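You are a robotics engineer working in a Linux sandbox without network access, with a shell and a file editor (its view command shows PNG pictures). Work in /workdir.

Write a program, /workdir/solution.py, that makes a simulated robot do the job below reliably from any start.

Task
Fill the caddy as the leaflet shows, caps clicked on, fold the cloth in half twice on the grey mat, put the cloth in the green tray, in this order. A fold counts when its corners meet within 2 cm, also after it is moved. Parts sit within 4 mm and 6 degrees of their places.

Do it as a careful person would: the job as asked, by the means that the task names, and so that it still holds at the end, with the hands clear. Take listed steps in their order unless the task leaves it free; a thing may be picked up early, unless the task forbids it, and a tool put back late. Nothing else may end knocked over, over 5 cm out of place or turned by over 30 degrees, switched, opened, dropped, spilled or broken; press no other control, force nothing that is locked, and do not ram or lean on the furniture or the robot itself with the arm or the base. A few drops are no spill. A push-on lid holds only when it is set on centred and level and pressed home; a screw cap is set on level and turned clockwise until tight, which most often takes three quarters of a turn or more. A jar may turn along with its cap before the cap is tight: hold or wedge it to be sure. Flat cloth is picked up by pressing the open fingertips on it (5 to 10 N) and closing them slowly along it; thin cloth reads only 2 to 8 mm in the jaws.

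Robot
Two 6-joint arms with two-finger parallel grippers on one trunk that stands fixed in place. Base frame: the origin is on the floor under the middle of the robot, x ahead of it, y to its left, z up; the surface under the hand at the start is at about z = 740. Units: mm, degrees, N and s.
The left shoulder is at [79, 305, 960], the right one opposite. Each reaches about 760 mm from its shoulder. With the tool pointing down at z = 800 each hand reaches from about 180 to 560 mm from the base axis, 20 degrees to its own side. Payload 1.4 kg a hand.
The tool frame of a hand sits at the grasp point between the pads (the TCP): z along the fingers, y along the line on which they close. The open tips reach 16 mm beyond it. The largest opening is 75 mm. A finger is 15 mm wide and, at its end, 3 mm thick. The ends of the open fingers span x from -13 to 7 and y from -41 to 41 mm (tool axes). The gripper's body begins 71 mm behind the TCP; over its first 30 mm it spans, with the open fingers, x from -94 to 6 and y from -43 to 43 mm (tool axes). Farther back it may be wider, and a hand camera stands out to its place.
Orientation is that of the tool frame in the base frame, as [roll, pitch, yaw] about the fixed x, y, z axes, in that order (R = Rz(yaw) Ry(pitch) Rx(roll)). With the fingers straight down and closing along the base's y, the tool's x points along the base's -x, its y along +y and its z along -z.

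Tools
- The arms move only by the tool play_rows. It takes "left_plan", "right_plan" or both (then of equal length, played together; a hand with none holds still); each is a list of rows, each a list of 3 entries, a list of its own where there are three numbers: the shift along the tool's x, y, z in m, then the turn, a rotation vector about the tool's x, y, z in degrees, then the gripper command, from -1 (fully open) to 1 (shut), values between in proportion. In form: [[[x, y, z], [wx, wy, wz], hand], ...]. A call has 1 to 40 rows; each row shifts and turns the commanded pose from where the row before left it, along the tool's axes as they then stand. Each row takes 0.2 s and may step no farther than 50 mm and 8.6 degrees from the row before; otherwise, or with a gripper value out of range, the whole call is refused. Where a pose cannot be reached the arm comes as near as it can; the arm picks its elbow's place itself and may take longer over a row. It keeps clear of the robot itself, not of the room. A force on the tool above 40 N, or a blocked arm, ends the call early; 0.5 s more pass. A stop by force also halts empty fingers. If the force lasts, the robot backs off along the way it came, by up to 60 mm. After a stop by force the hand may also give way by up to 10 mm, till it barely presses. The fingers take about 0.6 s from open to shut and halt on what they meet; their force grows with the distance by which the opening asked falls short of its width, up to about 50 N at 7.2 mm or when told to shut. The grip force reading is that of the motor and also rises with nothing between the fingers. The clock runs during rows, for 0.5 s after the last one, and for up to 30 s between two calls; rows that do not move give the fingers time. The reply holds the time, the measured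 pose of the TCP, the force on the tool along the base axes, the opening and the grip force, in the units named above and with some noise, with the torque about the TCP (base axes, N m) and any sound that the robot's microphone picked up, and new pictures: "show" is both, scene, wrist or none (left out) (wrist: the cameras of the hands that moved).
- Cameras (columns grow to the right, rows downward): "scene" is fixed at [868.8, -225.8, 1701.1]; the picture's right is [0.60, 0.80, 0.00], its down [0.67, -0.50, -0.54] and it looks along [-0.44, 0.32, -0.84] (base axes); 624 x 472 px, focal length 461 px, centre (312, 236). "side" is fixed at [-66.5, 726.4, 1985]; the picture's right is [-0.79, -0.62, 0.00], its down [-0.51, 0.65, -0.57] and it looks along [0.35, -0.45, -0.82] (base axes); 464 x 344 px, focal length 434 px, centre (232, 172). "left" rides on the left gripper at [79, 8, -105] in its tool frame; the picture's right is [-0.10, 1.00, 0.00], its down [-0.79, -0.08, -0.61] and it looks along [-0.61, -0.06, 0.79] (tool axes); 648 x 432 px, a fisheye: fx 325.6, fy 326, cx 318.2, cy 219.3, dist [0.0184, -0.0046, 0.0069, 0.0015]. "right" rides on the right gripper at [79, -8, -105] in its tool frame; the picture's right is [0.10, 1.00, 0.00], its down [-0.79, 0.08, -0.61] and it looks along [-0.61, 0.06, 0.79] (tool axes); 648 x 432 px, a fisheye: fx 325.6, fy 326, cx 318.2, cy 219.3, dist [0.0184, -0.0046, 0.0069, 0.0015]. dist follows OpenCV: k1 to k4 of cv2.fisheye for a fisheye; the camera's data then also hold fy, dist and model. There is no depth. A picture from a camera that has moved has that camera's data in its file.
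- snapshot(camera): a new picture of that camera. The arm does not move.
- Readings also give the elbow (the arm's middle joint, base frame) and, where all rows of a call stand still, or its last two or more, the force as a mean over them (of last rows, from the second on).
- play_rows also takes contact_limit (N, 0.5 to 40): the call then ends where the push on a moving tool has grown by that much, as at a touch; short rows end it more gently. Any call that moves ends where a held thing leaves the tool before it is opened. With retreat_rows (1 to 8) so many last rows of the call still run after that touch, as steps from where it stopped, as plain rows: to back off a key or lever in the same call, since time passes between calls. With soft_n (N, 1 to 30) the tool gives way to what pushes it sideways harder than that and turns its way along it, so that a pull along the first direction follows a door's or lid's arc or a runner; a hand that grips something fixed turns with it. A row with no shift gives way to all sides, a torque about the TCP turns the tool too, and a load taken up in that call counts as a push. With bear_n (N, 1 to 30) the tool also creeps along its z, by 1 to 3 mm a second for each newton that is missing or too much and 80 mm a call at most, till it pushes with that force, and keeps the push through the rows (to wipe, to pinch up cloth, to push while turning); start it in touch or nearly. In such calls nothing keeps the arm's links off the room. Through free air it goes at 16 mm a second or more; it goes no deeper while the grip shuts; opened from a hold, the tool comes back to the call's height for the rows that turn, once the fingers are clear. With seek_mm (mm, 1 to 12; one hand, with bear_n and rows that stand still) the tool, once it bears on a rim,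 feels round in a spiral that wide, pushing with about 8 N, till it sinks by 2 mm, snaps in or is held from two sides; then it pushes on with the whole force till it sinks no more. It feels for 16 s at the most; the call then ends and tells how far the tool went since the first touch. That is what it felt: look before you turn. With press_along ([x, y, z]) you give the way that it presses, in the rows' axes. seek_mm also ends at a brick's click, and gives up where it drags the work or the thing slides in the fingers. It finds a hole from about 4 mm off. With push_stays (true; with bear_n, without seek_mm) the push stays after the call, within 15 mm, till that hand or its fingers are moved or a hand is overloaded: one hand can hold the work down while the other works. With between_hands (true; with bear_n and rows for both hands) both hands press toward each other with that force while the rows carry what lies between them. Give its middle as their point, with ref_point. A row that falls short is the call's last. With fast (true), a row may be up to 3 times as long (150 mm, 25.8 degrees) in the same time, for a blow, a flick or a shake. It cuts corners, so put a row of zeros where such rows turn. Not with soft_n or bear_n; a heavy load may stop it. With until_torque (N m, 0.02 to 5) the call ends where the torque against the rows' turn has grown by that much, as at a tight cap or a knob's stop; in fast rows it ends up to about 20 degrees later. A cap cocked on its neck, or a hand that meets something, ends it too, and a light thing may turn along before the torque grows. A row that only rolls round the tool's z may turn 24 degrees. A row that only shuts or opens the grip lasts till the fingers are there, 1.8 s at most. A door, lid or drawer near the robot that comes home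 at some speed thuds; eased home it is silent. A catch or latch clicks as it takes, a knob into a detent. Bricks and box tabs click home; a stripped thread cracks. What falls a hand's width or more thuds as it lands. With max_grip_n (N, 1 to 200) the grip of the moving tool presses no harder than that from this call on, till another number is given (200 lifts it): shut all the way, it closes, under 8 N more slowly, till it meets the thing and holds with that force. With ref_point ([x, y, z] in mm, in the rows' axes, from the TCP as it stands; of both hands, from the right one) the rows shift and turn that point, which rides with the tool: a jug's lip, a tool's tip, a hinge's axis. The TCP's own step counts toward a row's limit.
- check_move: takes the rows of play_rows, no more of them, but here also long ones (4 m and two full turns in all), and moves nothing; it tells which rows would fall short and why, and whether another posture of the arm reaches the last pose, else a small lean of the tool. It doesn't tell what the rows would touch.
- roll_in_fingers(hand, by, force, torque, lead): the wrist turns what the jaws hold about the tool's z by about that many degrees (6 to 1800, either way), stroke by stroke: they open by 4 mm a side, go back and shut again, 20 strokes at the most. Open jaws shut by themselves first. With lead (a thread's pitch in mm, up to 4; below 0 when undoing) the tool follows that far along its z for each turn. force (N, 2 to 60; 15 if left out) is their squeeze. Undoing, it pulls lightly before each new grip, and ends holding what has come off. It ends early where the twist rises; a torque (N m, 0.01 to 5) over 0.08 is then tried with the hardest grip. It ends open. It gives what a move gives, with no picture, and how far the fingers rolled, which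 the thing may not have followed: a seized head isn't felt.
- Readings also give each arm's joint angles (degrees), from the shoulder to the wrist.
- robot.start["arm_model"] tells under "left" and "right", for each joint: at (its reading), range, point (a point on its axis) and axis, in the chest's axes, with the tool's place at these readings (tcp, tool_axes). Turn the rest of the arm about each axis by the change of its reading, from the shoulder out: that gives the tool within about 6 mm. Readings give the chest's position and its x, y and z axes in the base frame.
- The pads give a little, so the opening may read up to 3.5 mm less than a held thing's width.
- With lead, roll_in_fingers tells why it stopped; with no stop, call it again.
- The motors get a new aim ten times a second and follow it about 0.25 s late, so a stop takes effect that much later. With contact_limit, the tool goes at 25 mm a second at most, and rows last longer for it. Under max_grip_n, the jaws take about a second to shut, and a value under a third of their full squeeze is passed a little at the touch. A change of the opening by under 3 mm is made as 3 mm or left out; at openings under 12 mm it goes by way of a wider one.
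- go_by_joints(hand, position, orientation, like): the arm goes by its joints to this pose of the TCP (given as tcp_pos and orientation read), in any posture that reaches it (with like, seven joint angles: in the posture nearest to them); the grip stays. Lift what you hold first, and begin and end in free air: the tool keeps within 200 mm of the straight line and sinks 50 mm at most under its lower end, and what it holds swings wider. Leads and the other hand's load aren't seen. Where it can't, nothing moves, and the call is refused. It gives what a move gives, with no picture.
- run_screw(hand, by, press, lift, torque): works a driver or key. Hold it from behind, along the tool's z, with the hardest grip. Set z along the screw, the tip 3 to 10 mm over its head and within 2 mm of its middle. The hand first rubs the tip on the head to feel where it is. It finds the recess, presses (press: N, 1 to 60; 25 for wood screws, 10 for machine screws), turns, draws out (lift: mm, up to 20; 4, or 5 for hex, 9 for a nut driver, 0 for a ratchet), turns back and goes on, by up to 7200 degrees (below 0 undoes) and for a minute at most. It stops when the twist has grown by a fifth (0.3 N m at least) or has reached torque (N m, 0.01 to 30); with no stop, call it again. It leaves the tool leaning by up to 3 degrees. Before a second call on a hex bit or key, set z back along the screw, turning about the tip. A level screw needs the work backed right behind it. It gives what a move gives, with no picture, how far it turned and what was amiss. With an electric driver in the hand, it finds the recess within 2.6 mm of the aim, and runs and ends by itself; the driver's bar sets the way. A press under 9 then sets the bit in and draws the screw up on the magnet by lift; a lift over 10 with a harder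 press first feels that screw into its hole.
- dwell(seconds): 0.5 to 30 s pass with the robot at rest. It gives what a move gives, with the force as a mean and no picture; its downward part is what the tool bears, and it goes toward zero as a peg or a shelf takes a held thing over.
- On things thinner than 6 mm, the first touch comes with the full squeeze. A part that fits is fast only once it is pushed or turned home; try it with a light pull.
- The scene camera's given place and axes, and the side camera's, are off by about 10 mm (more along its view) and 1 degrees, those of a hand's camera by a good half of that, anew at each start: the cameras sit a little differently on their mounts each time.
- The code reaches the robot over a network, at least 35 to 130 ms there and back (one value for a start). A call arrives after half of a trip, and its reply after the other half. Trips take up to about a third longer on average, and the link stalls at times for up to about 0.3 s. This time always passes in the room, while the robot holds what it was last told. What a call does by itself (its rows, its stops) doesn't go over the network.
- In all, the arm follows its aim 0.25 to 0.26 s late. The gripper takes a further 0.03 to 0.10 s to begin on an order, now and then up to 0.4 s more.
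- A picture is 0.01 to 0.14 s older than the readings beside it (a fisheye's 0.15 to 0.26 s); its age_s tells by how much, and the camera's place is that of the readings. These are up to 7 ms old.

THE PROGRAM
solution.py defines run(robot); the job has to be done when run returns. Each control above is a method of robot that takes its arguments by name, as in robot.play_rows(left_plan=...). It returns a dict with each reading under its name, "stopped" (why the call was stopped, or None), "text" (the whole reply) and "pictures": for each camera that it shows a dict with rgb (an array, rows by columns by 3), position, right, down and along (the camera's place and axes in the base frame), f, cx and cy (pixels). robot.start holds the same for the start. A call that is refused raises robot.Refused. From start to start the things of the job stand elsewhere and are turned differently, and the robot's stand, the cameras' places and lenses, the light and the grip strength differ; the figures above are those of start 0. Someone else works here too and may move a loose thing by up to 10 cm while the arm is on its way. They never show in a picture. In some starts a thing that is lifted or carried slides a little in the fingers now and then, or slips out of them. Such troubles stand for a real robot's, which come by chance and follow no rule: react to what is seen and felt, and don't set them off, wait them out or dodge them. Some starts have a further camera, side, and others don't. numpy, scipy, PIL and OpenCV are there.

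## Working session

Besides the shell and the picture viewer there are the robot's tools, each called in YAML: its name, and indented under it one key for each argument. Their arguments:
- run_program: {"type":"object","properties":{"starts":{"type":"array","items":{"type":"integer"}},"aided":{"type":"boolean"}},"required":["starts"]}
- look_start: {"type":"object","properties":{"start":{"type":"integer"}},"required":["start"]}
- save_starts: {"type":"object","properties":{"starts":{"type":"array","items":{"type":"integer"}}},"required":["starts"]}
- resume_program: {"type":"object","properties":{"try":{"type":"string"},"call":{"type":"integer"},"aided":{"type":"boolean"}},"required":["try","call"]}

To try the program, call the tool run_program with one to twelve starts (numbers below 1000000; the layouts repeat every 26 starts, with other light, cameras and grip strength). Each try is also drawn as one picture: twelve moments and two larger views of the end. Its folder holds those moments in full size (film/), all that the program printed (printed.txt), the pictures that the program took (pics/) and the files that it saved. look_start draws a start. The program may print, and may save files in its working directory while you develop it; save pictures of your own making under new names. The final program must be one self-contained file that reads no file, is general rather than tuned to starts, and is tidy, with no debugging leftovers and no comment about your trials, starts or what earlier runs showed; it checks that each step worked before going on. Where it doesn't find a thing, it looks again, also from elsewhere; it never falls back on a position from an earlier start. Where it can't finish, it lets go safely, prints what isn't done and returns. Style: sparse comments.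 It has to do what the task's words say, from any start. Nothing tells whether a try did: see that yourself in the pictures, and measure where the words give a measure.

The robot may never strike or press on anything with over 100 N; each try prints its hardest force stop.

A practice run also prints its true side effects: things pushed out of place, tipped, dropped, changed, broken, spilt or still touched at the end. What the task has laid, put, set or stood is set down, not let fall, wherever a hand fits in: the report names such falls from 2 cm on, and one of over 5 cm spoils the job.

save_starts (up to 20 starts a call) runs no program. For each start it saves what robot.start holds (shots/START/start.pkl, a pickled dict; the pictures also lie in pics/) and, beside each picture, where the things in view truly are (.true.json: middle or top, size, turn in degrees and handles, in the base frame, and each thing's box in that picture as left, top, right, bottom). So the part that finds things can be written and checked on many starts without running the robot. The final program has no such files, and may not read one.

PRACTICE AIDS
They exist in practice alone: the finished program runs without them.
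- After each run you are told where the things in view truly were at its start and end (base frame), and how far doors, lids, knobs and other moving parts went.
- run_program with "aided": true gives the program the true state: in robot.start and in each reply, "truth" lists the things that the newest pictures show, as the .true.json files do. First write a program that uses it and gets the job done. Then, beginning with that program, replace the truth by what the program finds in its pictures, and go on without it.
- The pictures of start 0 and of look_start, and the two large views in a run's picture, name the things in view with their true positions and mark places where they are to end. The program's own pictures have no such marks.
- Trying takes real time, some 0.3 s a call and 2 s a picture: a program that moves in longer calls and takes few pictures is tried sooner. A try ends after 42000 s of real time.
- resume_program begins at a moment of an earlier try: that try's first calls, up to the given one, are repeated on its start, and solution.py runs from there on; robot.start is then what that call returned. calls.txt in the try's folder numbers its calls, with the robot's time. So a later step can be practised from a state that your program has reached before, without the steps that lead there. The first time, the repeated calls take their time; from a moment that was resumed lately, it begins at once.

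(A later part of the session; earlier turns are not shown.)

```bash
cd /workdir && cat src/f_things.py; cat src/h_survey.py
```

```text
INKS = ('black', 'blue', 'red', 'green')
HUES = {'red': (1, 11), 'orange': (24, 9), 'yellow': (46, 9), 'green': (137, 25), 'blue': (226, 7.5), 'cloth': (214, 14)}
HOLES = {ink: np.array([-66. + 44 * k, 30., 46.]) for k, ink in enumerate(INKS)}
FLOOR, DECK, HOLE_DEPTH = 4., 20., 40.
POCKET, RING = np.array([-27., -20., FLOOR]), np.array([61., -20., FLOOR])
MARKER_LENGTH, CAP_LENGTH, CAP_SEAT = 128., 40., 100.
BLOOM = .5
RACK_BARS = (16, 27), (75, 88)


def painted(outline):
    """Edges that show from wherever they can be seen."""
    return np.concatenate([outline, outline[:, 2:], -outline[:, 2:]], 1)


def creases(points, tangent, one, other):
    """Edges that show only as the silhouette between two faces."""
    return np.stack(np.broadcast_arrays(points, tangent, one + other, one, other), -2).reshape(-1, 5, 3)


def lathe(profile, ends):
    """Edges of a coloured piece of revolution; each end is 'free' or borders on 'white'."""
    out, step = rot(2, np.arange(48) * 7.5)[..., 0], rot(2, 3.75)
    z, r = np.array(profile, float).T
    sides = [unit(out * (z[k + 1] - z[k]) - UP * (r[k + 1] - r[k])) for k in range(len(z) - 1)]
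    edges = []
    for k, side in enumerate(sides):
        a, b = out * r[k] + UP * z[k], out * r[k + 1] + UP * z[k + 1]
        n = int((z[k + 1] - z[k]) / 2)
        edges += [creases(a + (b - a) * (i + .5) / n, unit(b - a), side @ step, side @ step.T) for i in range(n)]
    for k, sign in ((0, -1), (-1, 1)):
        points, tangent, away = (out * r[k] + UP * z[k])[::2], np.cross(UP, out)[::2], sign * UP
        if ends[k] == 'free':
            edges.append(creases(points, tangent, sides[k][::2], away))
        elif ends[k] == 'white':
            edges.append(painted(np.stack(np.broadcast_arrays(points, tangent, away), 1)))
    return np.concatenate(edges)


def brick(x, y, z):
    edges = []
    for height, face in ((0, -UP), (z, UP)):
        points, tangent, side = np.moveaxis(rim(rectangle(-x, x, -y, y, height), 4), 1, 0)
        edges.append(creases(points, tangent, side, face))
    for a, b in ((1, 1), (1, -1), (-1, 1), (-1, -1)):
        edges.append(creases(np.linspace([a * x, b * y, 3], [a * x, b * y, z - 3], 6), UP, np.array([a, 0., 0.]), np.array([0., b, 0.])))
    return np.concatenate(edges)


def beads(z0, z1, radius):
    return np.array([[0, 0, z, radius] for z in np.linspace(z0 + radius, z1 - radius, int((z1 - z0) / radius))])


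class Shape:
    def __init__(self, edges, solids, balls):
        self.edges, self.solids, self.balls = edges, solids, balls
        self.middle = (balls[:, :3].min(0) + balls[:, :3].max(0)) / 2

    def bottom(self, pose):
        return min(solid.at(pose).bottom() for solid in self.solids)

    def outline(self, eye):
        sight = eye - self.edges[:, 0]
        return self.edges[np.sum(sight * self.edges[:, 3], 1) * np.sum(sight * self.edges[:, 4], 1) < 0, :3]


MARKER = Shape(np.r_[lathe([(0, 8.5), (21.5, 8.5)], ('free', 'white')), lathe([(79.5, 8.6), (99, 8.6)], ('white', None)),
                     lathe([(102, 7), (110, 7), (121, 3)], (None, None))],
               [rod(0, 100, 8.5), rod(100, 113, 7), rod(113, MARKER_LENGTH, 4)], np.r_[beads(0, 112, 9), beads(110, MARKER_LENGTH, 5)])
CAP = Shape(lathe([(.4, 10), (CAP_LENGTH - .4, 10)], ('free', 'free')), [rod(.4, CAP_LENGTH - .4, 10)], beads(0, CAP_LENGTH, 10))
BOTTLE = Shape(lathe([(0, 18.25), (76, 18.25), (87, 10.3)], ('free', None)), [rod(0, 82, 18.25), rod(82, 102, 11), rod(102, 117, 7)],
               np.r_[beads(0, 90, 18.25), beads(88, 117, 10)])
ERASER = Shape(brick(54.3, 21.9, 29.8), [box(-54.5, 54.5, -22.2, 22.2, 0, 30)],
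               np.array([[x, y, 15.5, 15.5] for x in np.linspace(-42, 42, 6) for y in (-9, 9)]))
CADDY = Shape(painted(np.concatenate([rim(circle(*hole, 9.5, 16), 9) for hole in HOLES.values()] + [
    rim(rectangle(-90, 90, 10, 50, 46), 5, -1), rim(circle(*RING[:2], DECK, 20.3), 9), rim(rectangle(-84, 30, -44.5, 4.5, DECK), 5),
    rim(rectangle(-90, 90, -50, 40, DECK), 5, -1)])),
    [box(-90, 90, 10, 50, 0, 46), box(-90, 90, -50, 10, 0, DECK)],
    np.array([[x, y, 20., 20.] for x in np.linspace(-75, 75, 7) for y in (-34, 0, 34)]))
TRAY = Shape(brick(101, 101, 30), [box(97, 102, -102, 102, 0, 30).at(flat(0, 0, 0, yaw)) for yaw in (0, 90, 180, 270)], np.array([[0, 0, 15., 15.]]))


class Thing:
    def __init__(self, name, shape, colour=None):
        self.name, self.shape, self.colour = name, shape, colour
        self.pose = self.base = None
        self.fast, self.failures = False, 0

    def middle(self):
        return (self.pose * Pose(self.shape.middle)).p

    def solids(self):
        return [solid.at(self.pose) for solid in self.shape.solids] if self.pose else []


def hidden(points, eye, solids, margin):
    rays = points[:, None] + unit(eye - points)[:, None] * np.arange(2., 150, 3)[:, None]
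    return gap(solids, np.dstack([rays, np.zeros(rays.shape[:2])]), 3.) < margin


def fit(shape, pose, views, spread, reaches=(8, 4, 2), others=(), held=False, about=None, alike=()):
    """Moves a shape onto its edges in the views; returns its pose and the share of its outline that was found, -1 if none is in sight.

    Edges are left out where other solids hide them, or where solids of a like colour stand behind them."""
    x, spread, about = np.zeros(7), np.r_[spread, BLOOM], pose.p if about is None else about
    moved = lambda x: Pose(about + x[:3], turn(x[3:6])) * pose.shifted(-about)
    reaches, spare = list(reaches), 3
    while reaches:
        reach, terms, expected = reaches[0], [], 0
        for view in views:
            frame = view.tool if held else Pose()
            where = frame * moved(x)
            eye = where.inv().carry(view.pose.p[None])[0]
            outline = shape.outline(eye)
            outline = outline[view.sees(where.carry(outline[:, 0])) & ~hidden(outline[:, 0], eye, shape.solids, -.7)]
            points = where.carry(outline[:, 0])
            outline = outline[~hidden(points, view.pose.p, others, 2) & ~hidden(points, 2 * points - view.pose.p, alike, 2)]
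            if len(outline):
                uv, normal, strength = view.edges(placed(outline, where), reach)
                good = strength > .025
                terms.append((view, frame, outline[good, 0], uv[good], normal[good], np.minimum(strength[good] / .12, 1)))
                expected += len(outline)
        if expected < 12:
            return pose, -1.
        misses = lambda x: np.concatenate([np.sum((view.pixels((frame * moved(x)).carry(points)) - uv) * normal, 1) + x[6]
                                           for view, frame, points, uv, normal, _ in terms])
        trust, before = np.concatenate([term[-1] for term in terms]), misses(x)
        for leeway in (.6 * reach, .4 * reach, .3 * reach):
            miss = misses(x)
            weight = trust / (1 + (miss / leeway) ** 2) / .7
            J = np.stack([misses(x + 1e-3 * e) - miss for e in np.eye(7)], 1) * weight[:, None] / 1e-3
            x -= np.linalg.solve(J.T @ J + np.diag(spread ** -2), J.T @ (weight * miss) + x / spread ** 2)
        if spare and np.sum(np.abs(misses(x) - before) > .5 * reach) > .2 * expected:
            spare -= 1
        else:
            reaches.pop(0)
    return moved(x), float(np.sum(np.abs(misses(x)) < 1.2) / expected)


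def tint(colour, name):
    """How surely pixels have that colour, from 0 to 1; NaN stays."""
    if name == 'black':
        return np.clip((.48 - colour.max(-1)) * 7, 0, 1) * np.clip((.16 - np.ptp(colour, axis=-1)) * 15, 0, 1)
    if name == 'white':
        return np.clip((colour.min(-1) - .55) * 6, 0, 1) * np.clip((.2 - np.ptp(colour, axis=-1)) * 12, 0, 1)
    hsv = cv2.cvtColor(np.float32(np.nan_to_num(colour)).reshape(-1, 1, 3), cv2.COLOR_RGB2HSV).reshape(colour.shape)
    hue, width = HUES[name]
    return np.clip(3.5 - 3 * np.abs(wrap(hsv[..., 0] - hue)) / width, 0, 1) * np.clip((hsv[..., 1] - .22) * 7, 0, 1) + 0 * colour[..., 0]


def patch(x, y, x0, x1, half):
    return (x >= x0) & (x <= x1) & (np.abs(y) <= half)


def lying(x, y, z, yaw):
    return Pose([x, y, z], rot(2, yaw) @ rot(1, 90))


def guesses(thing, views, grid, filled, count=3):
    """Likely poses of a thing that rests on the table, from its colours as seen from above; filled names the caddy's markers."""
    def evidence(z, name=thing.colour):
        return consensus(tint(grid.layers(views, z), name), .4)

    def blob(x0, x1, half, fringe=7):
        return lambda x, y: share(patch(x, y, x0, x1, half)) - .7 * share(
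            patch(x, y, x0 - 2 * fringe, x1 + 2 * fringe, half + 2 * fringe) & ~patch(x, y, x0 - fringe, x1 + fringe, half + fringe))

    def best(terms, yaws, apart=15):
        return [peak[1:] for peak in grid.peaks(*grid.search(terms, yaws), count, apart) if peak[0] > .3]

    if thing.shape is MARKER:
        terms = [(evidence(TABLE + 12), 80, lambda x, y: .4 * share(patch(x, y, -62, -43, 7)) + .4 * share(patch(x, y, 20, 42, 7))
                  + .2 * share(patch(x, y, 42, 58, 4)) - .7 * share(patch(x, y, -34, 12, 8)) - .4 * share(patch(x, y, 48, 64, 14) & (np.abs(y) > 8))),
                 (evidence(TABLE + 14, 'white') - 1, 80, lambda x, y: .4 * share(patch(x, y, -34, 12, 5)))]
        return [lying(x, y, TABLE + 12, yaw) * Pose(-64 * UP) for x, y, yaw in best(terms, np.arange(0, 360, 5))]
    if thing.shape in (CAP, BOTTLE):
        radius, length = (10, CAP_LENGTH) if thing.shape is CAP else (18.25, 80)
        disc = lambda x, y: (share(np.hypot(x, y) < radius) - .5 * share(np.abs(np.hypot(x, y) - radius - 9) < 6)) / 3
        standing = best([(evidence(TABLE + z * length), 40, disc) for z in (.1, .5, .9)], [0])
        fallen = best([(evidence(TABLE + radius), length + 10, blob(-length / 2, length / 2, radius))], np.arange(0, 180, 7.5))
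        return [flat(x, y, TABLE) for x, y, _ in standing] + [lying(x, y, TABLE + radius, yaw + flip) * Pose(-length / 2 * UP)
                                                              for x, y, yaw in fallen for flip in (0, 180)[:1 + (thing.shape is BOTTLE)]]
    if thing.shape is ERASER:
        return [flat(x, y, TABLE, yaw) for x, y, yaw in best([(evidence(TABLE + 30), 90, blob(-55, 55, 22.5, 6))], np.arange(0, 180, 4))]
    if thing.shape is TRAY:
        return [flat(x, y, TABLE, yaw) for x, y, yaw in best([(evidence(TABLE + 18), 190, blob(-101, 101, 101, 14))], np.arange(-45, 45, 5))]
    hole = lambda ink: lambda x, y: share(np.hypot(x - HOLES[ink][0], y) < 8) / 4
    block = lambda x, y: share(patch(x, y, -88, 88, 18) & (np.hypot(wrap(x + 22, 44), y) > 12))
    light = 1.4 * consensus(grid.layers(views, TABLE + 46).min(-1))
    terms = [(evidence(TABLE + 96, ink) - 1 if ink in filled else -light, 80, hole(ink)) for ink in INKS]
    rows = best(terms + [(light, 95, block)], np.arange(0, 360 if filled else 180, 2), 12)
    return [flat(x, y, TABLE, yaw + flip) * Pose([0, -30, 0]) for x, y, yaw in rows for flip in (0, 180)]


def boards(points, chance):
    """Solids for the leaning leaflets, from the points that were measured on them."""
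    found = []
    while len(points) >= 8:
        triples = points[chance.integers(len(points), size=(1500, 3))]
        normals = unit(np.cross(triples[:, 1] - triples[:, 0], triples[:, 2] - triples[:, 0]))
        on = (np.abs(np.sum((points - triples[:, :1]) * normals[:, None], -1)) < 3) & (np.abs(np.abs(normals[:, 2:]) - .5) < .3)
        on &= norm(points - triples[:, :1]) < 480
        on = on[on.sum(1).argmax()]
        if on.sum() < 8:
            break
        middle = points[on].mean(0)
        normal = np.linalg.svd(points[on] - middle)[2][2]
        normal *= np.sign(normal[2])
        level = unit(np.cross(UP, normal))
        face = Pose(middle, np.c_[level, np.cross(normal, level), normal])
        across, foot = (points[on] - middle) @ level, (TABLE - middle[2]) / face.R[2, 1]
        spare = max((440 - np.ptp(across)) / 2, 20)
        found.append(box(across.min() - spare, across.max() + spare, foot, foot + 340, -120, 2).at(face))
        points = points[found[-1].distance(points) > 15]
    return found


def cloth_outline(views, grid, z):
    """Points round the cloth as seen from above, if it lies at that height; and which of them border on the unseen."""
    layers = tint(grid.layers(views, z), 'cloth')
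    blue = np.uint8(cv2.GaussianBlur(np.float32(consensus(layers, 1.)), (3, 3), 0) > .5)
    blue = cv2.morphologyEx(blue, cv2.MORPH_OPEN, np.ones((3, 3), np.uint8))
    contour = max(cv2.findContours(blue, cv2.RETR_EXTERNAL, cv2.CHAIN_APPROX_NONE)[0], key=cv2.contourArea, default=None)
    if contour is None or cv2.contourArea(contour) * grid.step ** 2 < 5000:
        raise Stuck('the cloth was not found')
    unseen = cv2.dilate(np.uint8(np.isnan(layers).all(0)), np.ones((5, 5), np.uint8))
    return grid.corner + grid.step * contour[:, 0, ::-1], unseen[contour[:, 0, 1], contour[:, 0, 0]] > 0


def area(polygon):
    x, y = polygon[..., 0], polygon[..., 1]
    return np.sum(x * np.roll(y, -1, -1) - y * np.roll(x, -1, -1), -1) / 2


def corners_of(outline):
    """The four points of an outline that enclose the most, anticlockwise."""
    hull = cv2.approxPolyDP(cv2.convexHull(np.float32(outline)), 1., True)[:, 0]
    fours = hull[list(combinations(range(len(hull)), 4))]
    return np.float64(fours[area(fours).argmax()])
def spot_cloth(picture):
    """Rough place of the cloth in a picture of a fixed camera."""
    red, green, blue = np.moveaxis(picture['rgb'].astype(float), -1, 0)
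    count, _, stats, centres = cv2.connectedComponentsWithStats(np.uint8((blue > 1.5 * red) & (blue > 1.1 * green) & (blue > 50)))
    if count < 2 or stats[1:, 4].max() < (picture['f'] / 15) ** 2:
        return None
    u, v = (centres[1 + stats[1:, 4].argmax()] - [picture['cx'], picture['cy']]) / picture['f']
    ray = np.array(picture['along']) + u * np.array(picture['right']) + v * np.array(picture['down'])
    return picture['position'] + ray * (MAT - picture['position'][2]) / ray[2]


class Survey(Motion):
    """Calibrates the arms and keeps track of what is on the table."""

    def outlooks(self, arm, centre, count, scatter=140.):
        """Joint angles, unlike one another, at which the hand's camera looks down on a part of the table."""
        draw = lambda low, high: self.chance.uniform(low, high, 8000)
        tools = Pose(np.c_[draw(260, 620), centre[1] + draw(-260, 260), draw(925, 1060)], aim(draw(-70, 70), draw(-20, 45), draw(-25, 25)))
        q, eye, ray = arm.joints(tools), (tools * arm.mount).p, tools.R @ unit([-.45, 0, .9])
        miss = norm((eye + ray * ((TABLE - eye[:, 2:]) / ray[:, 2:]) - centre)[:, :2])
        good = np.nonzero((slack(q) > 6) & (ray[:, 2] < -.4) & (q[:, 1] > -25))[0]
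        good = good[np.argsort(miss[good])][:600]
        good = good[gap(self.obstacles(arm) + self.other(arm).solids(), arm.balls(q[good], OPEN, arm.load())) > 25]
        q = q[good[:max(np.sum(miss[good] < scatter), 3 * count)]]
        picked = [0]
        while len(picked) < min(count, len(q)):
            picked.append(int(norm((q[:, None] - q[picked]) * [1.5, 1, 1, 1, 1.5, .7]).min(1).argmax()))
        return list(q[picked]) if len(q) else []

    def tour(self, arm, centre, count, scatter=140.):
        self.park(self.other(arm))
        stops, views = self.outlooks(arm, centre, count, scatter), []
        while stops:
            self.travel(arm, stops.pop(int(np.argmin([norm(q - arm.q) for q in stops]))))
            views.append(self.look(arm))
        return views

    def calibrate(self):
        self.fixtures = [box(170, 2000, -2000, 2000, 0, 875)]
        self.park(self.right)
        self.park(self.left)
        cameras = [name for name in ('scene', 'side') if name in self.robot.start['pictures']]
        spots = (spot_cloth(self.robot.snapshot(camera=name)['pictures'][name]) for name in cameras * 2)
        middle = next((spot for spot in spots if spot is not None), None)
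        if middle is None:
            raise Stuck('the cloth was not found')
        self.fixtures += [box(765, 2000, -2000, 2000, 0, 2000), box(-2000, 2000, middle[1] + 710, 2000, 0, 2000)]
        self.mat, self.views, self.landmarks = None, {}, []
        for arm, side in ((self.left, 230), (self.right, -120)):
            for attempt in range(3):
                self.views[arm] = self.tour(arm, middle + [40, side, 0], 18 + 4 * attempt, 160)
                calibration = Calibration(arm, self.views[arm])
                try:
                    self.mat = calibration.solve(self.mat)
                    break
                except Stuck:
                    calibration.undo()
            else:
                raise Stuck(f'the {arm.side} camera could not be calibrated')
            self.landmarks += list(calibration.landmarks())

    def on_mat(self, x, y, z=0.):
        return self.mat.carry(np.array([[x, y, z]], float))[0]

    def locate(self, thing, views):
        """Searches the views for a thing; tells whether it was found."""
        x, y, _ = self.mat.p
        grid = Map(x - 300, x + 400, y - 560, y + 60, 4) if thing.shape is TRAY else Map(x - 290, x + 310, y - 150, y + 590, 2)
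        contents = [other for other in self.things if thing in (other.base, other.base and other.base.base)]
        best, others = (None, .55), self.scenery([thing] + contents)
        for guess in guesses(thing, views, grid, [marker.colour for marker in self.markers if marker.base]):
            middle = (guess * Pose(thing.shape.middle)).p
            near = sorted((view for view in views if view.sees(middle[None])[0]), key=lambda view: norm(view.pose.p - middle))
            riders = [solid.at(guess * thing.pose.inv()) for other in contents for solid in other.solids()]
            found = fit(thing.shape, guess, near[:6], [10, 10, 3, 1, 1, 10], others=others + riders, about=middle)
            if found[1] > best[1] and gap(others, carry_balls(found[0], thing.shape.balls)) > -6:
                best = found
        if best[0]:
            self.shift(thing, best[0])
            thing.base = None
        return best[0] is not None

    def shift(self, thing, pose):
        """Moves a thing, with all that sits in it."""
        for other in self.things:
            if other.base is thing:
                self.shift(other, pose * thing.pose.inv() * other.pose)
        thing.pose = pose

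    def furnish(self):
        self.mat = self.mat * flat(0, 0, 0, -90 * round(bearing(self.mat.R[:, 0]) / 90))
        self.caddy, self.tray = Thing('caddy', CADDY), Thing('tray', TRAY, 'green')
        self.bottle, self.eraser = Thing('bottle', BOTTLE, 'orange'), Thing('eraser', ERASER, 'yellow')
        self.markers = [Thing(ink + ' marker', MARKER, ink) for ink in INKS]
        self.caps = [Thing(ink + ' cap', CAP, ink) for ink in INKS]
        self.things = [self.caddy, self.tray, self.bottle, self.eraser] + self.markers + self.caps
        points = np.array(self.landmarks)
        points = points[(points[:, 2] > TABLE + 20) & (self.mat.inv().carry(points)[:, 0] > MAT_HALF)]
        self.fixtures = [box(-2000, 2000, -2000, 2000, 0, TABLE), box(-2000, 2000, 760, 2000, -800, 1300).at(self.mat)] + boards(points, self.chance)
        for thing in self.things:
            self.locate(thing, self.views[self.right if thing is self.tray else self.left])
        for marker in self.markers:
            if marker.pose:
                level = flat(*marker.pose.p[:2], TABLE, bearing(marker.pose.R[:, 2]))
                self.fixtures += [box(start, end, -24, 24, 0, 10).at(level) for start, end in RACK_BARS]
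```

```bash
cd /workdir && for f in c_arm i_plan j_hands k_caddy l_pinch m_cloth f_things; do cp src/$f.py dev/old13_$f.txt; done; cat ed.py; cat > /tmp/e1.py <<'EOF'
from ed import sub, block
sub('src/c_arm.py', "origins[4] + 35 * frames[4][..., 2]], -2))", "origins[4] + 55 * frames[4][..., 2]], -2))")
sub('src/c_arm.py', "44, 44, 40])", "44, 44, 42])")
sub('src/i_plan.py', "uniform(0, 3 * thing.failures", "uniform(0, 8 * thing.failures")
sub('src/i_plan.py', "if cost > 32 and takes", "if cost > 32 - 6 * thing.failures and takes")
sub('src/j_hands.py', "        arm.grip = jaw(stance.opening)\n", "        self.grip([arm], stance.opening, 1)\n")
sub('src/f_things.py', "self.fast, self.failures", "self.clicked, self.failures")
sub('src/j_hands.py', "ON_TABLE, IN_CADDY = [6, 6, 1, .4, .4, 6], [1.5, 1.5, 1.5, 1.5, 1.5, 1]", "ON_TABLE, IN_CADDY, UNMOVED = [6, 6, 1, .4, .4, 6], [1.5, 1.5, 1.5, 1.5, 1.5, 1], [.4, .4, .3, .2, .2, .3]")
block('src/j_hands.py', "        spread = IN_CADDY if thing.base else ON_TABLE\n", "        self.note('refit'", '''        measure = lambda spread, reaches: fit(thing.shape, thing.pose, [view], spread, reaches, self.blockers(thing, view), about=thing.middle())
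        pose, score = measure(IN_CADDY if thing.base else ON_TABLE, reaches)
        if thing is self.caddy and 0 <= score < .7:
            unmoved, doubt = measure(UNMOVED, (3, 2))
            log('   unmoved? %.2f / %.2f' % (doubt, score), pose.p - thing.pose.p)  # dev
            if doubt > score - .15:
                pose, score = unmoved, max(score, doubt)
''')
block('src/j_hands.py', "    def lower(self, arm", "        log('   lowered'", '''    def lower(self, arm, goal, height, leeway=10., shift=0.):
        """Brings the held thing upright to a height over its goal; sideways it stays where it is, within a leeway."""
        off = ((arm.tool() * arm.hold).p + shift - goal.p) * [1, 1, 0]
        self.glide(arm, goal.shifted(off * leeway / max(norm(off), leeway, .01) + height * UP) * arm.hold.inv(), 5, False)
''')
sub('src/j_hands.py', "        self.lower(arm, goal, 2)\n", "        self.lower(arm, goal, -2)\n")
block('src/j_hands.py', "        if side.any():\n            self.glide(arm, Pose([*(now.p", "    def insert(", '''        leeway = 2.5 if arm.held.shape in (MARKER, BOTTLE) else 10.
        if side.any():
            self.lower(arm, goal, max(now.p[2] - 4 - goal.p[2], 0), leeway, -1.5 * side)
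        for leeway in (leeway, 0):
            self.lower(arm, goal, -1, leeway)
            if (arm.tool() * arm.hold).p[2] < goal.p[2] + 8:
                return True
        return False

''')
sub('src/j_hands.py', "            sure = self.align(arm, base, entry, .8)\n", "            sure, snaps = self.align(arm, base, entry, .8), self.snaps\n")
sub('src/j_hands.py', "thing.fast = thing.shape is not CAP or self.press(arm)", "thing.clicked = thing.shape is CAP and self.press(arm, snaps)")
sub('src/j_hands.py', "                thing.pose, thing.base = base.pose * seat.places[0], base\n", "                if base.base:\n                    base.pose = self.seat(base).poses()[0]\n                thing.pose, thing.base = base.pose * seat.places[0], base\n")
sub('src/j_hands.py', '''    def press(self, arm):
        """Presses the held cap home, ever harder; tells whether it snapped."""
        snaps = self.snaps
''', '''    def press(self, arm, snaps):
        """Presses the held cap home, ever harder; tells whether more than so many snaps have been heard."""
''')
sub('src/k_caddy.py', "        return score > .45 and norm(miss) < 4.5 and tilt < 4.5 and (thing.fast or miss[2] < 0)\n", "        near = norm(miss[:2]) < 6.5 and -6 < miss[2] < 0 if thing.shape is CAP else norm(miss) < 4.5\n        return score > .45 and tilt < 4.5 and near\n")
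sub('src/k_caddy.py', "if thing.base and self.seated(thing):", "if thing.clicked or thing.base and self.seated(thing):")
s = open('src/k_caddy.py').read()
i = s.index("        for thing in self.sequence():\n            self.place(thing)")
s = s[:i] + '''        for thing in self.sequence() + [self.eraser]:
            self.place(thing)
            self.mark(thing.name)  # dev
'''
open('src/k_caddy.py', 'w').write(s)
EOF
python3 /tmp/e1.py 2>&1 | tail -3 || true; cp /tmp/e1.py e1.py; grep -n "\.fast" -r src dev/*.py | head
```

```text
def sub(f,a,b):
    f='/workdir/'+f;s=open(f).read();assert s.count(a)==1,(f,a,s.count(a));open(f,'w').write(s.replace(a,b))
def block(f,start,end,new):
    f='/workdir/'+f;s=open(f).read();i=s.index(start);j=s.index(end,i) if end else len(s);open(f,'w').write(s[:i]+new+s[j:])
```

```bash
cd /workdir && cat src/l_pinch.py
```

```text
TIP = np.array([.75, 0, 16])
LEANS = range(-30, 61, 3)
HELD = .7
THICK = {1: 1.5, 2: 2.2, 4: 3.3}
PRESS = {1: (2, 8), 2: (1.5, 3.5), 4: (3.5, 10)}


def fingertip(R):
    """The lowest point of the shut fingers, in the tool's axes."""
    return TIP + np.multiply.outer(np.clip(R[..., 2, 0] / .1, -1, 1), [-6.25, 0, 0])


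def slant(tool):
    return float(np.degrees(np.arccos(-tool.R[2, 2])))


def level(spot, z=MAT):
    return np.r_[spot[:2], z]


def cloth_corner(views, rough, one, other, z, radius=40.):
    """Where the cloth's edges that face the two directions meet near a spot; None if that is out of sight."""
    grid = Map(rough[0] - 2 * radius, rough[0] + 2 * radius, rough[1] - 2 * radius, rough[1] + 2 * radius, 1.)
    layers = tint(grid.layers(views, z), 'cloth')
    blue = cv2.morphologyEx(np.uint8(cv2.GaussianBlur(np.float32(consensus(layers)), (0, 0), .8) > .5), cv2.MORPH_OPEN, np.ones((3, 3), np.uint8))
    _, labels, stats, _ = cv2.connectedComponentsWithStats(blue)
    if stats[1:, 4].max(initial=0) < 500:
        return None
    points = grid.spots(z)[labels == 1 + stats[1:, 4].argmax()]
    tip = points[(points @ (one + other)).argmax()]
    near = points[norm(points - tip) < 20] - tip
    corner = tip + one * np.percentile(near @ one, 99.5) + other * np.percentile(near @ other, 99.5)
    unseen = np.isnan(layers).all(0)[norm(grid.xy - corner[:2]) < 5]
    return None if unseen.any() or norm((corner - rough)[:2]) > radius else level(corner)


def top_corner(view, rough, out):
    """The tip of the pack's top layer near a corner that points a way, by the shade along its edges; None if it is not seen."""
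    grid = Map(-80, 25, -80, 25, .5)
    spots = rough + grid.spots(8) @ rot(2, 45 - bearing(out))
    colour, seen = sample(view.colour, view.pixels(spots)), view.sees(spots)
    shade, blue = np.log(colour.sum(-1) + .05), cv2.GaussianBlur(np.float32(tint(colour, 'cloth')), (0, 0), 1.5)
    offsets = Map(-36, 36.1, -36, 36.1, .5).xy
    smear = lambda image, weight: cv2.filter2D(np.float32(image), -1, np.float32(share(weight)))

    def edge(across, along):
        band = lambda image, at: smear(image, np.exp(-((across - at) / .8) ** 2 - (along / 4) ** 2))
        step = band(shade, -1.2) - band(shade, 1.2) - .3 * (band(shade, -4) - band(shade, 4))
        on_cloth = band(blue, 2.5) ** 2
        sure = (np.clip((step - .012) / .04, 0, 1) * on_cloth + .45 * (1 - on_cloth)) * band(blue, -2) ** 2 * (band(seen, 0) > .99)
        return smear(sure, np.exp(-(across / .6) ** 2 + along / 25) * (along < 0))

    one, other = (np.max([edge(*np.moveaxis(axes @ rot(2, angle)[:2, :2], -1, 0)) for angle in range(-21, 22, 3)], 0) for axes in (offsets, offsets[..., ::-1]))
    score = (2 * np.sqrt(np.abs(one * other)) - .003 * grid.xy.sum(-1)) * (norm(grid.xy + 8) < 32)
    return level(spots.reshape(-1, 3)[score.argmax()], rough[2]) if score.max() > .6 else None


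def blueness(view, spots):
    """The share of the spots in sight that have the cloth's colour."""
    seen = view.sees(spots)
    return float(np.sum(tint(sample(view.colour, view.pixels(spots)), 'cloth') * seen) / max(seen.sum(), 1))


class Pincher(Filler):
    """Picks up, carries and smooths cloth."""

    def tip(self, arm):
        return (arm.tool() * Pose(TIP)).p

    def ground(self, spot):
        return MAT if np.abs(self.mat.inv().carry(spot[None])[0, :2]).max() < MAT_HALF + 4 else TABLE

    def posture(self, arm, spot, way, facing, leans=LEANS, pitch=0., width=40., also=(), twists=(0,), apart=True, skip=()):
        """A pose that brings the fingertips to a spot, closing along the way, tilted and twisted as little as reach and room allow.

        The same axes must also serve at the given shifts from the spot."""
        leaned, pitched, twisted = np.array(list(product(leans, range(-39, 64, 3), twists)), float).T
        R = turn(np.outer(twisted, UP)) @ turn(np.outer(-leaned, np.cross(UP, way))) @ aim(bearing(way) + 90 * facing, pitched)
        tools = Pose(spot - R @ TIP + 6.25 * np.abs(R[:, 2, :1]) * UP, R)
        cost = leaned ** 2 + .4 * (pitched - pitch) ** 2 + .5 * twisted ** 2 + (twisted / 6.5) ** 4
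        joints = [arm.joints(tools.shifted(shift)) for shift in [0 * UP, *also]]
        good = np.nonzero(np.all([slack(q) >= 4 for q in joints], 0))[0]
        good = good[np.argsort(cost[good])][:800]
        for q in joints * bool(len(good)):
            balls = arm.balls(q[good], width)
            height = np.where(balls[..., 3] > 0, balls[..., 2] - balls[..., 3] - MAT - 15, np.inf).min(-1)
            room = np.minimum(gap(self.obstacles(arm, skip)[1:], balls, 15), height + 5)
            if apart:
                room = np.minimum(room, gap(self.other(arm).solids(), balls, 55) - 40)
            cost[good] += np.where(room > 4, 3 * (15 - room) ** 2, np.inf)
        if np.isinf(cost[good].min(initial=np.inf)):
            raise Stuck('the cloth is out of reach')
        return tools[good[cost[good].argmin()]]

    def carry(self, vias, step=15., width=None, free=True):
        """Takes each arm straight from pose to pose, all in step, while the fingers may open to a width."""
        paths, last = {arm: [] for arm in vias}, {arm: arm.tool() for arm in vias}
        for goals in zip(*vias.values()):
            n = int(max(max(norm(goal.p - last[arm].p) / step, norm(turn_of(last[arm].R.T @ goal.R)) / 5) for arm, goal in zip(vias, goals))) + 1
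            for arm, goal in zip(vias, goals):
                path = arm.joints(last[arm].toward(goal, np.arange(n + 1) / n))
                paths[arm] += list((path if slack(path).min() > -3 else np.linspace(path[0], path[-1], n + 1))[1:])
                last[arm] = goal
        if width is None:
            self.follow({arm: np.array(path) for arm, path in paths.items()}, free)
        else:
            self.play({arm: arm.orders(path) for arm, path in paths.items()}, [arm.grip] + [jaw(opening) for opening in np.linspace(13, width, len(paths[arm]) - 1)])

    def touch(self, arm, tool, force, point=None):
        """Lowers the fingertips to a pose and presses with them."""
        point = fingertip(tool.R) if point is None else point
        self.glide(arm, tool.shifted(12 * UP))
        self.settle(arm, tool.p + tool.R @ point + 10 * UP, point, 1.2)
        self.nudge(arm, -11 * UP, point, free=False)
        self.play({arm: np.linspace(arm.order, self.bearing_on(arm, force, point), 4)[1:]})

    def sideways(self, arm, shift):
        """The change of the motor orders that shifts the fingertips a little."""
        return np.r_[np.linalg.solve(arm.levers(fingertip(arm.tool().R))[:, :3], shift), 0, 0, 0]

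    def astride(self, arm, edge, way, facing, depth, layers, out=6.):
        """The pose with one fingertip so far outside an edge, and the other so deep on the cloth."""
        outer, inner = self.ground(edge - out * way), self.ground(edge + depth * way) + THICK[layers]
        spot = level(edge + way * (depth - out) / 2, (outer + inner) / 2)
        return self.posture(arm, spot, way, facing, [np.degrees((inner - outer) / (depth + out))], width=depth + out, also=[40 * UP, way * (depth + out) / 2])

    def rise(self, arm, height=35.):
        goal = self.tip(arm) + height * UP
        for _ in range(3):
            with suppress(Slipped):
                return self.nudge(arm, goal - self.tip(arm), TIP, 3)

    def release(self, arm, width):
        for _ in range(3):
            with suppress(Slipped):
                return self.grip([arm], width, 4)

    def hover(self, arm, tool, width):
        self.grip([arm], width, 4, max_grip_n=200)
        self.travel(arm, arm.joints(tool.shifted(40 * UP)))

    def overlook(self, arm, spot):
        """A picture of a spot from straight above."""
        draw = lambda low, high: self.chance.uniform(low, high, 3000)
        R, aside = aim(draw(-150, 150), draw(-32, -20), draw(-20, 20)), np.c_[draw(-40, 40), draw(-40, 40), draw(-10, 10)]
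        q = arm.joints(Pose(spot + 200 * UP + aside - R @ arm.mount.p, R))
        cost, good = norm((q - arm.q) * EFFORT) / 6 + norm(aside), np.nonzero(slack(q) > 5)[0]
        good = good[np.argsort(cost[good])][:200]
        if len(good):
            good = good[gap(self.obstacles(arm)[1:] + self.other(arm).solids(), arm.balls(q[good], OPEN)) > 12]
        if not len(good):
            raise Stuck('no camera can be brought over the cloth')
        self.travel(arm, q[good[0]])
        self.release(arm, OPEN)
        return self.look(arm)

    def pat(self, arm, spot, out, force=3.5, shift=0 * UP):
        """Presses the shut fingers on the cloth, and slides its top layer along."""
        tool = self.posture(arm, spot, np.cross(UP, out), -1, [0], 8, 0, [40 * UP, shift], (0, -8, 8, -16, 16))
        self.hover(arm, tool, 0)
        self.touch(arm, tool, -force * UP)
        goal = self.tip(arm) + shift
        for _ in range(3):
            miss = level(goal - self.tip(arm), 0)
            if norm(miss) > 2.5:
                self.play({arm: arm.order + np.outer([.33, .67, 1], self.sideways(arm, miss))})
        self.relax(arm)
        self.rise(arm)

    def scoop(self, arm, tool, way, layers):
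        """The inner finger holds the cloth down while the outer one sweeps the edge up against it; tells whether that caught it.

        The hand's lean keeps the outer finger on the ground, also up the mat's edge."""
        self.touch(arm, tool, PRESS[layers] @ np.array([way, -UP]))
        self.fingers(arm, way)  # dev
        widths, tool = np.r_[np.linspace(arm.opening, 13, int(arm.opening / 5)), 0, 0, 0], arm.tool()
        pin = self.tip(arm) + way * arm.opening / 2
        drops = [self.ground(pin) + THICK[layers] - self.ground(pin - (width - 6 * (width < widths[0])) * way) for width in widths]
        leans = np.degrees(drops / np.maximum(widths, 16) - drops[0] / widths[0]).clip(max=90 * (layers > 1 or drops[0] > THICK[1] + 1))
        tools = Pose(pin - np.outer(widths / 2, way), turn(np.outer(leans, np.cross(way, UP))) @ tool.R) * Pose(-TIP)
        changes = arm.joints(tools) - arm.joints(tool)
        if not np.isfinite(changes).all():
            changes = np.outer((widths[0] - widths) / 2, self.sideways(arm, way))
        with suppress(Slipped):
            self.play({arm: arm.order + changes[1:]}, [arm.grip] + [jaw(width) for width in widths[1:-1]])
        self.fingers(arm, way)  # dev
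        arm.grasp = self.tip(arm)
        with suppress(Slipped):
            self.relax(arm)
        return arm.opening > HELD

    def straddle(self, arm, tool):
        """Both fingers slide over the ground and gather what lies between them; tells whether they hold it."""
        self.touch(arm, tool, -7 * UP)
        self.play({arm: np.linspace(arm.order, self.bearing_on(arm, -K('f4', 3.5) * UP, fingertip(tool.R)), 3)[1:]})
        self.fingers(arm, tool.R[:, 1])  # dev
        widths = np.r_[np.linspace(arm.opening, 13, int(arm.opening / 6))[1:], 0, 0]
        with suppress(Slipped):
            self.play({arm: [arm.order] * len(widths)}, [jaw(width) for width in widths])
        self.fingers(arm, tool.R[:, 1])  # dev
        with suppress(Slipped):
            self.relax(arm)
        return HELD < arm.opening < 9
```

```bash
cd /workdir && cat src/m_cloth.py
```

```text
SIDE = 308.
HAND = {'left': 1, 'right': -1}
PEEL = [(-178, 80, 50, 40), (-130, 98, 52, 5), (-66, 68, 46, -35), (-20, 20, 26, -45)]
WALL = Pose([-99.5, 0, 14])


class Folder(Pincher):
    """Folds the cloth and puts it into the tray."""

    def near_corners(self):
        """The left and the right corner of the edge that faces the robot."""
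        views, (x, y, _) = [], self.mat.p
        for arm in self.arms * 3:
            views += self.tour(arm, self.on_mat(-80, 60 * HAND[arm.side]), 4)
            with suppress(Stuck):
                outline, cut = cloth_outline(views, Map(x - 260, x + 300, y - 320, y + 320, 2), MAT + 2)
                corners = corners_of(outline)
                left, right = map(level, np.roll(corners, -np.argmax(corners @ [-1, 1]), 0)[:2])
                if not cut.any() and abs(norm(left - right) - SIDE) < 25:
                    self.park(arm)
                    return {self.left: left, self.right: right}
        raise Stuck('the cloth was not found lying open')

    def holding(self, arm, spot, way, pitch=0., also=()):
        """The pose that brings the held cloth to a spot."""
        return self.posture(arm, spot, way, arm.facing, range(-60, 61, 3), pitch, 10, also, range(-40, 41, 10), apart=False)

    def pick(self, arm, corner, edges, depth, layers, facings):
        """Looks at a corner, whose edges face two ways, and scoops it up; returns its place and whether it is held."""
        def place():
            options = []
            for twist, facing in product(range(-40, 41, 8), facings):
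                with suppress(Stuck):
                    way = rot(2, twist) @ -unit(sum(edges))
                    tool = self.astride(arm, corner, way, facing, depth, layers)
                    options.append((slant(tool) ** 2 + .7 * (layers * twist) ** 2 + 500 * (facing != facings[0]), facing, tool, way))
            if not options:
                raise Stuck('the cloth is out of reach')
            _, arm.facing, tool, way = min(options, key=lambda option: option[0])
            return tool, way

        for aside in (0, 30, 0, -30, 0):
            tool = place()[0]
            with suppress(Stuck):
                self.hover(arm, tool.shifted(abs(aside) * UP - aside * level(tool.R[:, 0], 0)), depth + 6)
            view = self.look(arm)
            seen = cloth_corner([view], corner, *edges, self.ground(corner) + 2 * layers - 1, 60)
            self.tell('end ' + arm.side, seen, view)  # dev
            if seen is not None:
                miss = seen - corner
                corner = seen if layers == 1 else corner + miss * min(.4, 4 / max(norm(miss), 1))
                if not aside and (layers > 1 or norm(miss) < 15):
                    break
        facings = [arm.facing]
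        tool, way = place()
        return corner, way, self.scoop(arm, tool, way, layers)

    def unroll(self, hinges, depth, layers, iron=3):
        """Sets the held pleats down, each at a spot and facing a way; the front finger lets go, and the rear one combs and presses them flat."""
        low, wide, comb = 5 + 2 * layers, min(depth + 8, 44 if layers < 4 else 30), depth - K('comb', 12)
        tools = {arm: self.holding(arm, spot + low * UP, way, also=[(comb + wide / 2) * way]) for arm, (spot, way) in hinges.items()}

        def poses(*vias):
            return {arm: [tools[arm].shifted(on * way + up * UP + np.copysign(wide / 2, tools[arm].R[:, 1] @ way) * tools[arm].R[:, 1]) for on, up in vias]
                    for arm, (_, way) in hinges.items()}

        self.carry({arm: [tool] for arm, tool in tools.items()}, free=False)
        for arm, tool in tools.items():
            self.settle(arm, (tool * Pose(TIP)).p, TIP, 1.5, 2)
        self.tell('laid%.0f' % slant(tool))  # dev
        self.carry(poses((0, 0)), 6, wide)
        self.carry(poses((comb, 1)), 6)
        self.tell('combed', None, self.look(arm))  # dev
        if iron:
            self.carry(poses((comb, 1 - low)), 4, free=False)
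            self.play({arm: np.linspace(arm.order, self.bearing_on(arm, -iron * UP, TIP), 4)[1:] for arm in hinges})
        self.carry(poses((comb, 12), (comb, 38)), 12, free=False)

    def take_corners(self, corners):
        """Each hand takes a near corner and they pull the edge between them taut."""
        axes = rot(2, bearing(corners[self.left] - corners[self.right]) - 90)
        (ahead, left, _), insets = axes.T, {}
        for more in (0, 4, 12, 12, 24):
            for arm in [arm for arm in self.arms if arm not in insets]:
                hand = HAND[arm.side]
                corners[arm], _, held = self.pick(arm, corners[arm], (-ahead, hand * left), K('h', 30) - 2 * hand + more, 1, (-hand, hand))
                if held:
                    insets[arm] = level(arm.grasp - corners[arm], 0) @ axes
                else:
                    self.rise(arm)
            if len(insets) == 2:
                down = {arm: arm.tool() for arm in self.arms}
                with suppress(Slipped):
                    self.carry({arm: [down[arm].shifted(30 * UP + HAND[arm.side] * left * shift) for shift in (0, 12)] for arm in self.arms}, free=False)
                log('   insets', *[v[:2].round() for v in insets.values()], 'span %.0f' % ((self.tip(self.left) - self.tip(self.right)) @ left))  # dev
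                insets = {arm: inset for arm, inset in insets.items() if arm.opening > HELD}
                if len(insets) == 2:
                    self.insets, self.span = insets, norm(self.tip(self.left) - self.tip(self.right))
                    return
                self.carry({arm: [down[arm].shifted((3 if arm in insets else 30) * UP)] for arm in self.arms})
        raise Stuck('a corner of the cloth could not be picked up')

    def site(self):
        """Where the cloth's far edge is to lie, and the arm that then best reaches both its ends."""
        options = []
        for arm, x, y in product(self.arms, (20, 0, -20), (-8, 7, 22)):
            edge = self.mat * flat(x, y, 0)
            left, right = edge.carry(np.array([[0, SIDE / 2, 0], [0, -SIDE / 2, 0]]))
            tilt = lambda arm, spot, yaw, facing, *leans: slant(self.posture(arm, spot, edge.R @ heading(yaw), facing, *leans, width=60, twists=(-15, 0, 15)))
            with suppress(Stuck):
                tilts = np.array([tilt(self.left, left + 20 * heading(60), 45, -1), 1.4 * tilt(arm, left, -135, 1, [0]), tilt(arm, right, -45, 1), 2 * max(440 - edge.p[0], 0)])
                options.append((tilts @ tilts + .3 * ((x - 10) ** 2 + (y - 7) ** 2), edge, arm))
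        return min(options, key=lambda option: option[0], default=(0, self.mat, self.left))[1:]

    def far_corners(self, corners, radius):
        left = unit(corners[self.left] - corners[self.right])
        for arm in self.arms:
            view = self.look(arm)
            seen = cloth_corner([view], corners[arm], np.cross(left, UP), HAND[arm.side] * left, MAT + 1, radius)
            self.tell('far ' + arm.side, seen, view)  # dev
            corners[arm] = corners[arm] if seen is None else seen
        log('  at', *(self.mat.inv().carry(np.array(list(corners.values())))[:, :2].round()))  # dev
        return Pose(sum(corners.values()) / 2, rot(2, bearing(corners[self.left] - corners[self.right]) - 90))

    def stretched(self, edge, back, up, yaw):
        """Where each hand holds its corner, and the way it faces, so far back and up from where the held edge is to lie."""
        return {arm: ((edge * Pose([-back - self.insets[arm][0], HAND[arm.side] * self.span / 2 - K('bias', 3), up])).p,
                      edge.R @ heading(HAND[arm.side] * yaw)) for arm in self.arms}

    def spread(self, edge, *vias):
        self.carry({arm: [self.holding(arm, *self.stretched(edge, *via)[arm]) for via in vias] for arm in self.arms}, 12, free=False)

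    def fold_once(self):
        """Both hands take the near corners, draw the cloth to the near part of the mat and lay them on the far ones."""
        self.fixtures[0] = box(-2000, 2000, -2000, 2000, 0, TABLE + 22)
        goal, self.peeler = self.site()
        log('   site', (self.mat.inv() * goal).p[:2], self.peeler.side)  # dev
        self.take_corners(self.near_corners())
        goal = goal * flat(-5, 6, 0, 5)
        corners = {arm: (goal * Pose([20, HAND[arm.side] * SIDE / 2, 0])).p for arm in self.arms}
        self.spread(goal, (50, 235, 0))
        miss = (goal.inv() * self.far_corners(corners, 70)).p
        self.spread(goal * flat(-np.clip(miss[0], 10, 70), -np.clip(miss[1], -30, 30), 0), (50, 235, 0), (105, 165, 0))
        self.spread(self.far_corners(corners, 70), (135, 130, 10), (65, 62, 32))
        edge = self.far_corners(corners, 40)
        self.spread(edge, (20, 22, 45))
        self.unroll(self.stretched(edge, K('short', 4), 0, 45), max(map(norm, self.insets.values())), 1)
        for arm in self.arms:
            view = self.look(arm)
            seen = cloth_corner([view], corners[arm], edge.R[:, 0], HAND[arm.side] * edge.R[:, 1], MAT + 3, 60)
            self.tell('opened', None, view); log('    over', seen if seen is None else (seen - corners[arm]).round()[:2])  # dev
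        self.ends = corners

    def fold_again(self):
        """One hand peels the left end over: first toward the crease, which flips the end, then out to the right corners."""
        arm, corner, target = self.peeler, self.ends[self.left], self.ends[self.right]
        across = unit(target - corner)
        ahead = np.cross(UP, across)
        self.park(self.other(arm))
        for depth in K('deep', (35, 46, 48)):
            corner, way, held = self.pick(arm, corner, (ahead, -across), depth, 2, [1])
            down = arm.tool()
            self.carry({arm: [down.shifted(22 * UP + 5 * way), self.holding(arm, level(arm.grasp + 42 * way, MAT + 38), way)]}, 12)
            view = self.look(arm)
            self.tell('raised', None, view)  # dev
            if held and not self.left_behind(view, corner + 25 * way, way):
                break
            self.carry({arm: [down.shifted(22 * UP + 5 * way), down.shifted(2 * UP)]}, 8, free=False)
            self.carry({arm: [down.shifted(4 * UP - way * depth / 2)]}, 5, depth)
            self.rise(arm)
        else:
            raise Stuck('the two left corners could not be picked up')
        inset = level(arm.grasp - corner, 0)
        hinge = target + (inset @ ahead + K('hx', -2)) * ahead - (inset @ across - K('hy', 0)) * across
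        log('   inset %.0f %.0f' % (inset @ ahead, inset @ across))  # dev
        self.carry({arm: [self.holding(arm, hinge + on * across - back * ahead + up * UP, rot(2, -yaw) @ across) for on, back, up, yaw in K('peel', PEEL)]}, K('step', 12))
        self.unroll({arm: (hinge, unit(across + ahead))}, norm(inset), 2)
        self.stack = target, (ahead, across)
        self.park(self.left)
        self.even_up(*self.stack)

    def even_up(self, corner, edges):
        """Slides the top layer till its tip lies on the corners below; returns the outmost corner."""
        out = unit(sum(edges))
        for tries_left in range(K('slides', 3), -1, -1):
            view = self.overlook(self.right, corner - 10 * out)
            outmost, top = cloth_corner([view], corner, *edges, corner[2] + 3, 30), top_corner(view, corner, out)
            self.tell('above', None, view); C = self.corners(); uv = lambda p: None if p is None else (np.array([out, np.cross(UP, out)]) @ (p - C[2])).round()  # dev
            log('    c2', uv(corner), 'outmost', uv(outmost), 'top', uv(top), uv(C[3])); top = level(C[3], corner[2]) if K('truth', 0) else top  # dev
            outmost = corner if outmost is None else level(outmost, corner[2])
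            shift = 0 * UP if top is None else (corner + outmost) / 2 - K('under', 3) * out - top
            if norm(shift) < K('close', 7) or not tries_left:
                return outmost
            self.pat(self.right, top - 28 * out + 4 * UP, out, K('fs', 1.), shift * min(1, 18 / norm(shift)))

    def left_behind(self, view, corner, inward):
        """Tells whether a picture still shows cloth where a corner lay."""
        spots = corner + np.concatenate([depth * rot(2, np.arange(-30, 31, 10)) @ unit(inward) for depth in (12, 15, 18)])
        log('   blue %.2f' % blueness(view, spots), view.sees(spots).sum())  # dev
        return blueness(view, spots) > .5

    def tray_place(self):
        return flat(*self.tray.pose.p[:2], TABLE, (bearing(self.tray.pose.R[:, 0]) + 45) % 90 - 45)

    def tray_grip(self, place, goal):
        """The poses in which the right hand holds the tray's near wall before and after it has slid, and turned as far as may be."""
        arm, options, shift = self.right, [], goal.p - place.p
        for facing in (1, -1):
            with suppress(Stuck):
                tool = self.posture(arm, (place * WALL).p, place.R[:, 0], facing, also=[40 * UP, 1.1 * shift, shift + 40 * UP], width=26, skip=[self.tray])
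                for part in (1, .5, 0):
                    end = Pose(goal.p, rot(2, part * bearing(goal.R[:, 0] @ place.R)) @ place.R) * place.inv() * tool
                    options += [(slant(tool) - 60 * part - 5 * facing, tool, end)] * bool(slack(arm.joints(end)) > 2)
        if not options:
            raise Stuck('the tray is out of reach')
        return min(options, key=lambda option: option[0])[1:]

    def shift_tray(self, goal):
        arm = self.right
        for attempt in range(5):
            self.park(self.left)
            place = self.tray_place()
            if norm(goal.p - place.p) < 22 + 2 * attempt and abs(bearing(goal.R[:, 0] @ place.R)) < 11 + 3 * attempt:
                return
            tool, end = self.tray_grip(place, goal)
            self.grip([arm], 26, 4)
            self.travel(arm, arm.joints(tool * Pose(-35 * UP)))
            self.settle(arm, (tool * Pose(TIP - 30 * UP)).p, TIP, 2)
            self.glide(arm, tool, 10)
            self.grip([arm], 0, 6, max_grip_n=12)
            with suppress(Slipped):
                self.glide(arm, end, 8, False)
            self.tray.pose = (end * tool.inv() * self.tray.pose).shifted(level(self.tip(arm) - (end * Pose(TIP)).p, 0))
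            self.release(arm, 26)
            self.glide(arm, arm.tool() * Pose(-40 * UP))
            self.find(self.tray)
            log('   tray tilt %.0f' % slant(tool), (self.tray_place().p - goal.p)[:2].round(), '%.0f -> %.0f (%.0f)' % tuple(bearing(p.R[:, 0]) for p in (place, self.tray_place(), goal)))  # dev
        raise Stuck('the tray could not be slid along')

    def dock(self, corner):
        """A place for the tray beside the mat, within reach and with its diagonal toward the pack."""
        y = self.on_mat(0, -322)[1]
        easy, utmost = SHOULDER['right'][0] + np.sqrt(np.square([490, 512]) - (y - SHOULDER['right'][1]) ** 2)
        x = np.clip(self.tray.pose.p[0], min(corner[0] + 70, easy), np.clip(corner[0] + 70, easy, utmost))
        return flat(x, y, TABLE, np.clip(.4 * (bearing([x, y] - corner[:2]) + 45), -14, 0))

    def trailing(self, spot, way, vias):
        """Poses, so far back and up from a spot, in which the right hand holds the corners along the slope of the pack behind them."""
        return [self.holding(self.right, spot - back * way + up * UP, np.cross(UP, way), pitch=K('pitch', 27) + up * K('slope', .25)) for back, up in vias]

    def nip(self, corner, edges):
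        """The right hand takes the very tips of the corners between its fingers, which twists them but leaves no crease."""
        arm, out = self.right, unit(sum(edges))
        arm.facing = -1
        grip = lambda spot, width: self.posture(arm, spot, np.cross(UP, out), -1, [0], K('pitch', 27), width, [40 * UP], (0, -8, 8, -16, 16))
        for more in (0, 3, 6):
            spot = corner - (K('d', 6) + more) * out
            self.hover(arm, grip(spot, 70), 70)
            view = self.look(arm)
            outmost = cloth_corner([view], corner, *edges, MAT + 5)
            self.tell('stack', [corner] + [outmost] * (outmost is not None), view)  # dev
            width = 56 if outmost is None else np.clip(26 + 2.83 * max(edges @ (outmost - spot)), 50, 72)
            self.grip([arm], width)
            if self.straddle(arm, grip(spot, width)):
                self.tell('gripped')  # dev
                self.carry({arm: self.trailing(level(self.tip(arm)), out, [(0, 20), (0, 45)])}, 8)
                self.tell('lifted', None, self.look(arm))  # dev
                return
            self.carry({arm: [arm.tool()] * 4}, 5, 45)
            self.rise(arm)
        raise Stuck('the corners of the pack could not be picked up')

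    def tow(self):
        """Draws the pack low over the rim into the tray, so that the upper layers ride along, and lets go."""
        arm, start, tray = self.right, level(self.tip(self.right), TABLE + 4), self.tray_place()
        way = tray.R @ heading(-45)
        skew = bearing(tray.p + 112 * way - start) - bearing(way)
        spot = level(tray.p + K('corner', 110) * rot(2, np.clip(skew / 4, -3, 3)) @ way, TABLE + 4)
        last, high = rot(2, -skew / 3) @ way, K('high', 75)
        first = spot - 105 * last - start
        log('   drape skew %.0f' % skew, 'tilt %.0f' % slant(self.trailing(spot, way, [(0, 7)])[0]))  # dev
        self.carry({arm: self.trailing(start, unit(first), [(-25, high), (20 - norm(first), high)])
                    + self.trailing(spot, last, [(85, high - 15), (30, 35)]) + self.trailing(spot, way, [(0, K('drop', 7))])}, 12)
        self.turned = rot(2, bearing(way) + skew / 4 + 45)  # dev
        self.tell('down')  # dev
        self.release(arm, 28)
        spot = level(self.tip(arm), TABLE + 4)
        self.carry({arm: self.trailing(spot, way, [(0, 22), (0, 57)])})
        self.tell('freed', None, self.look(arm))  # dev
        self.tell('above', None, self.overlook(arm, spot - 5 * way))  # dev
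        for back in K('pats', (20,)):
            self.pat(arm, spot - back * way + 3 * UP, way)
            self.tell('patted', None, self.overlook(arm, spot - 5 * way))  # dev

    def stow(self):
        """The right hand draws the tray within reach, tows the pack into it and slides it back."""
        corner, edges = self.stack
        self.find(self.tray)
        home = self.tray_place()
        self.shift_tray(self.dock(corner))
        self.nip(corner, edges)
        self.tow()
        self.shift_tray(home)
```

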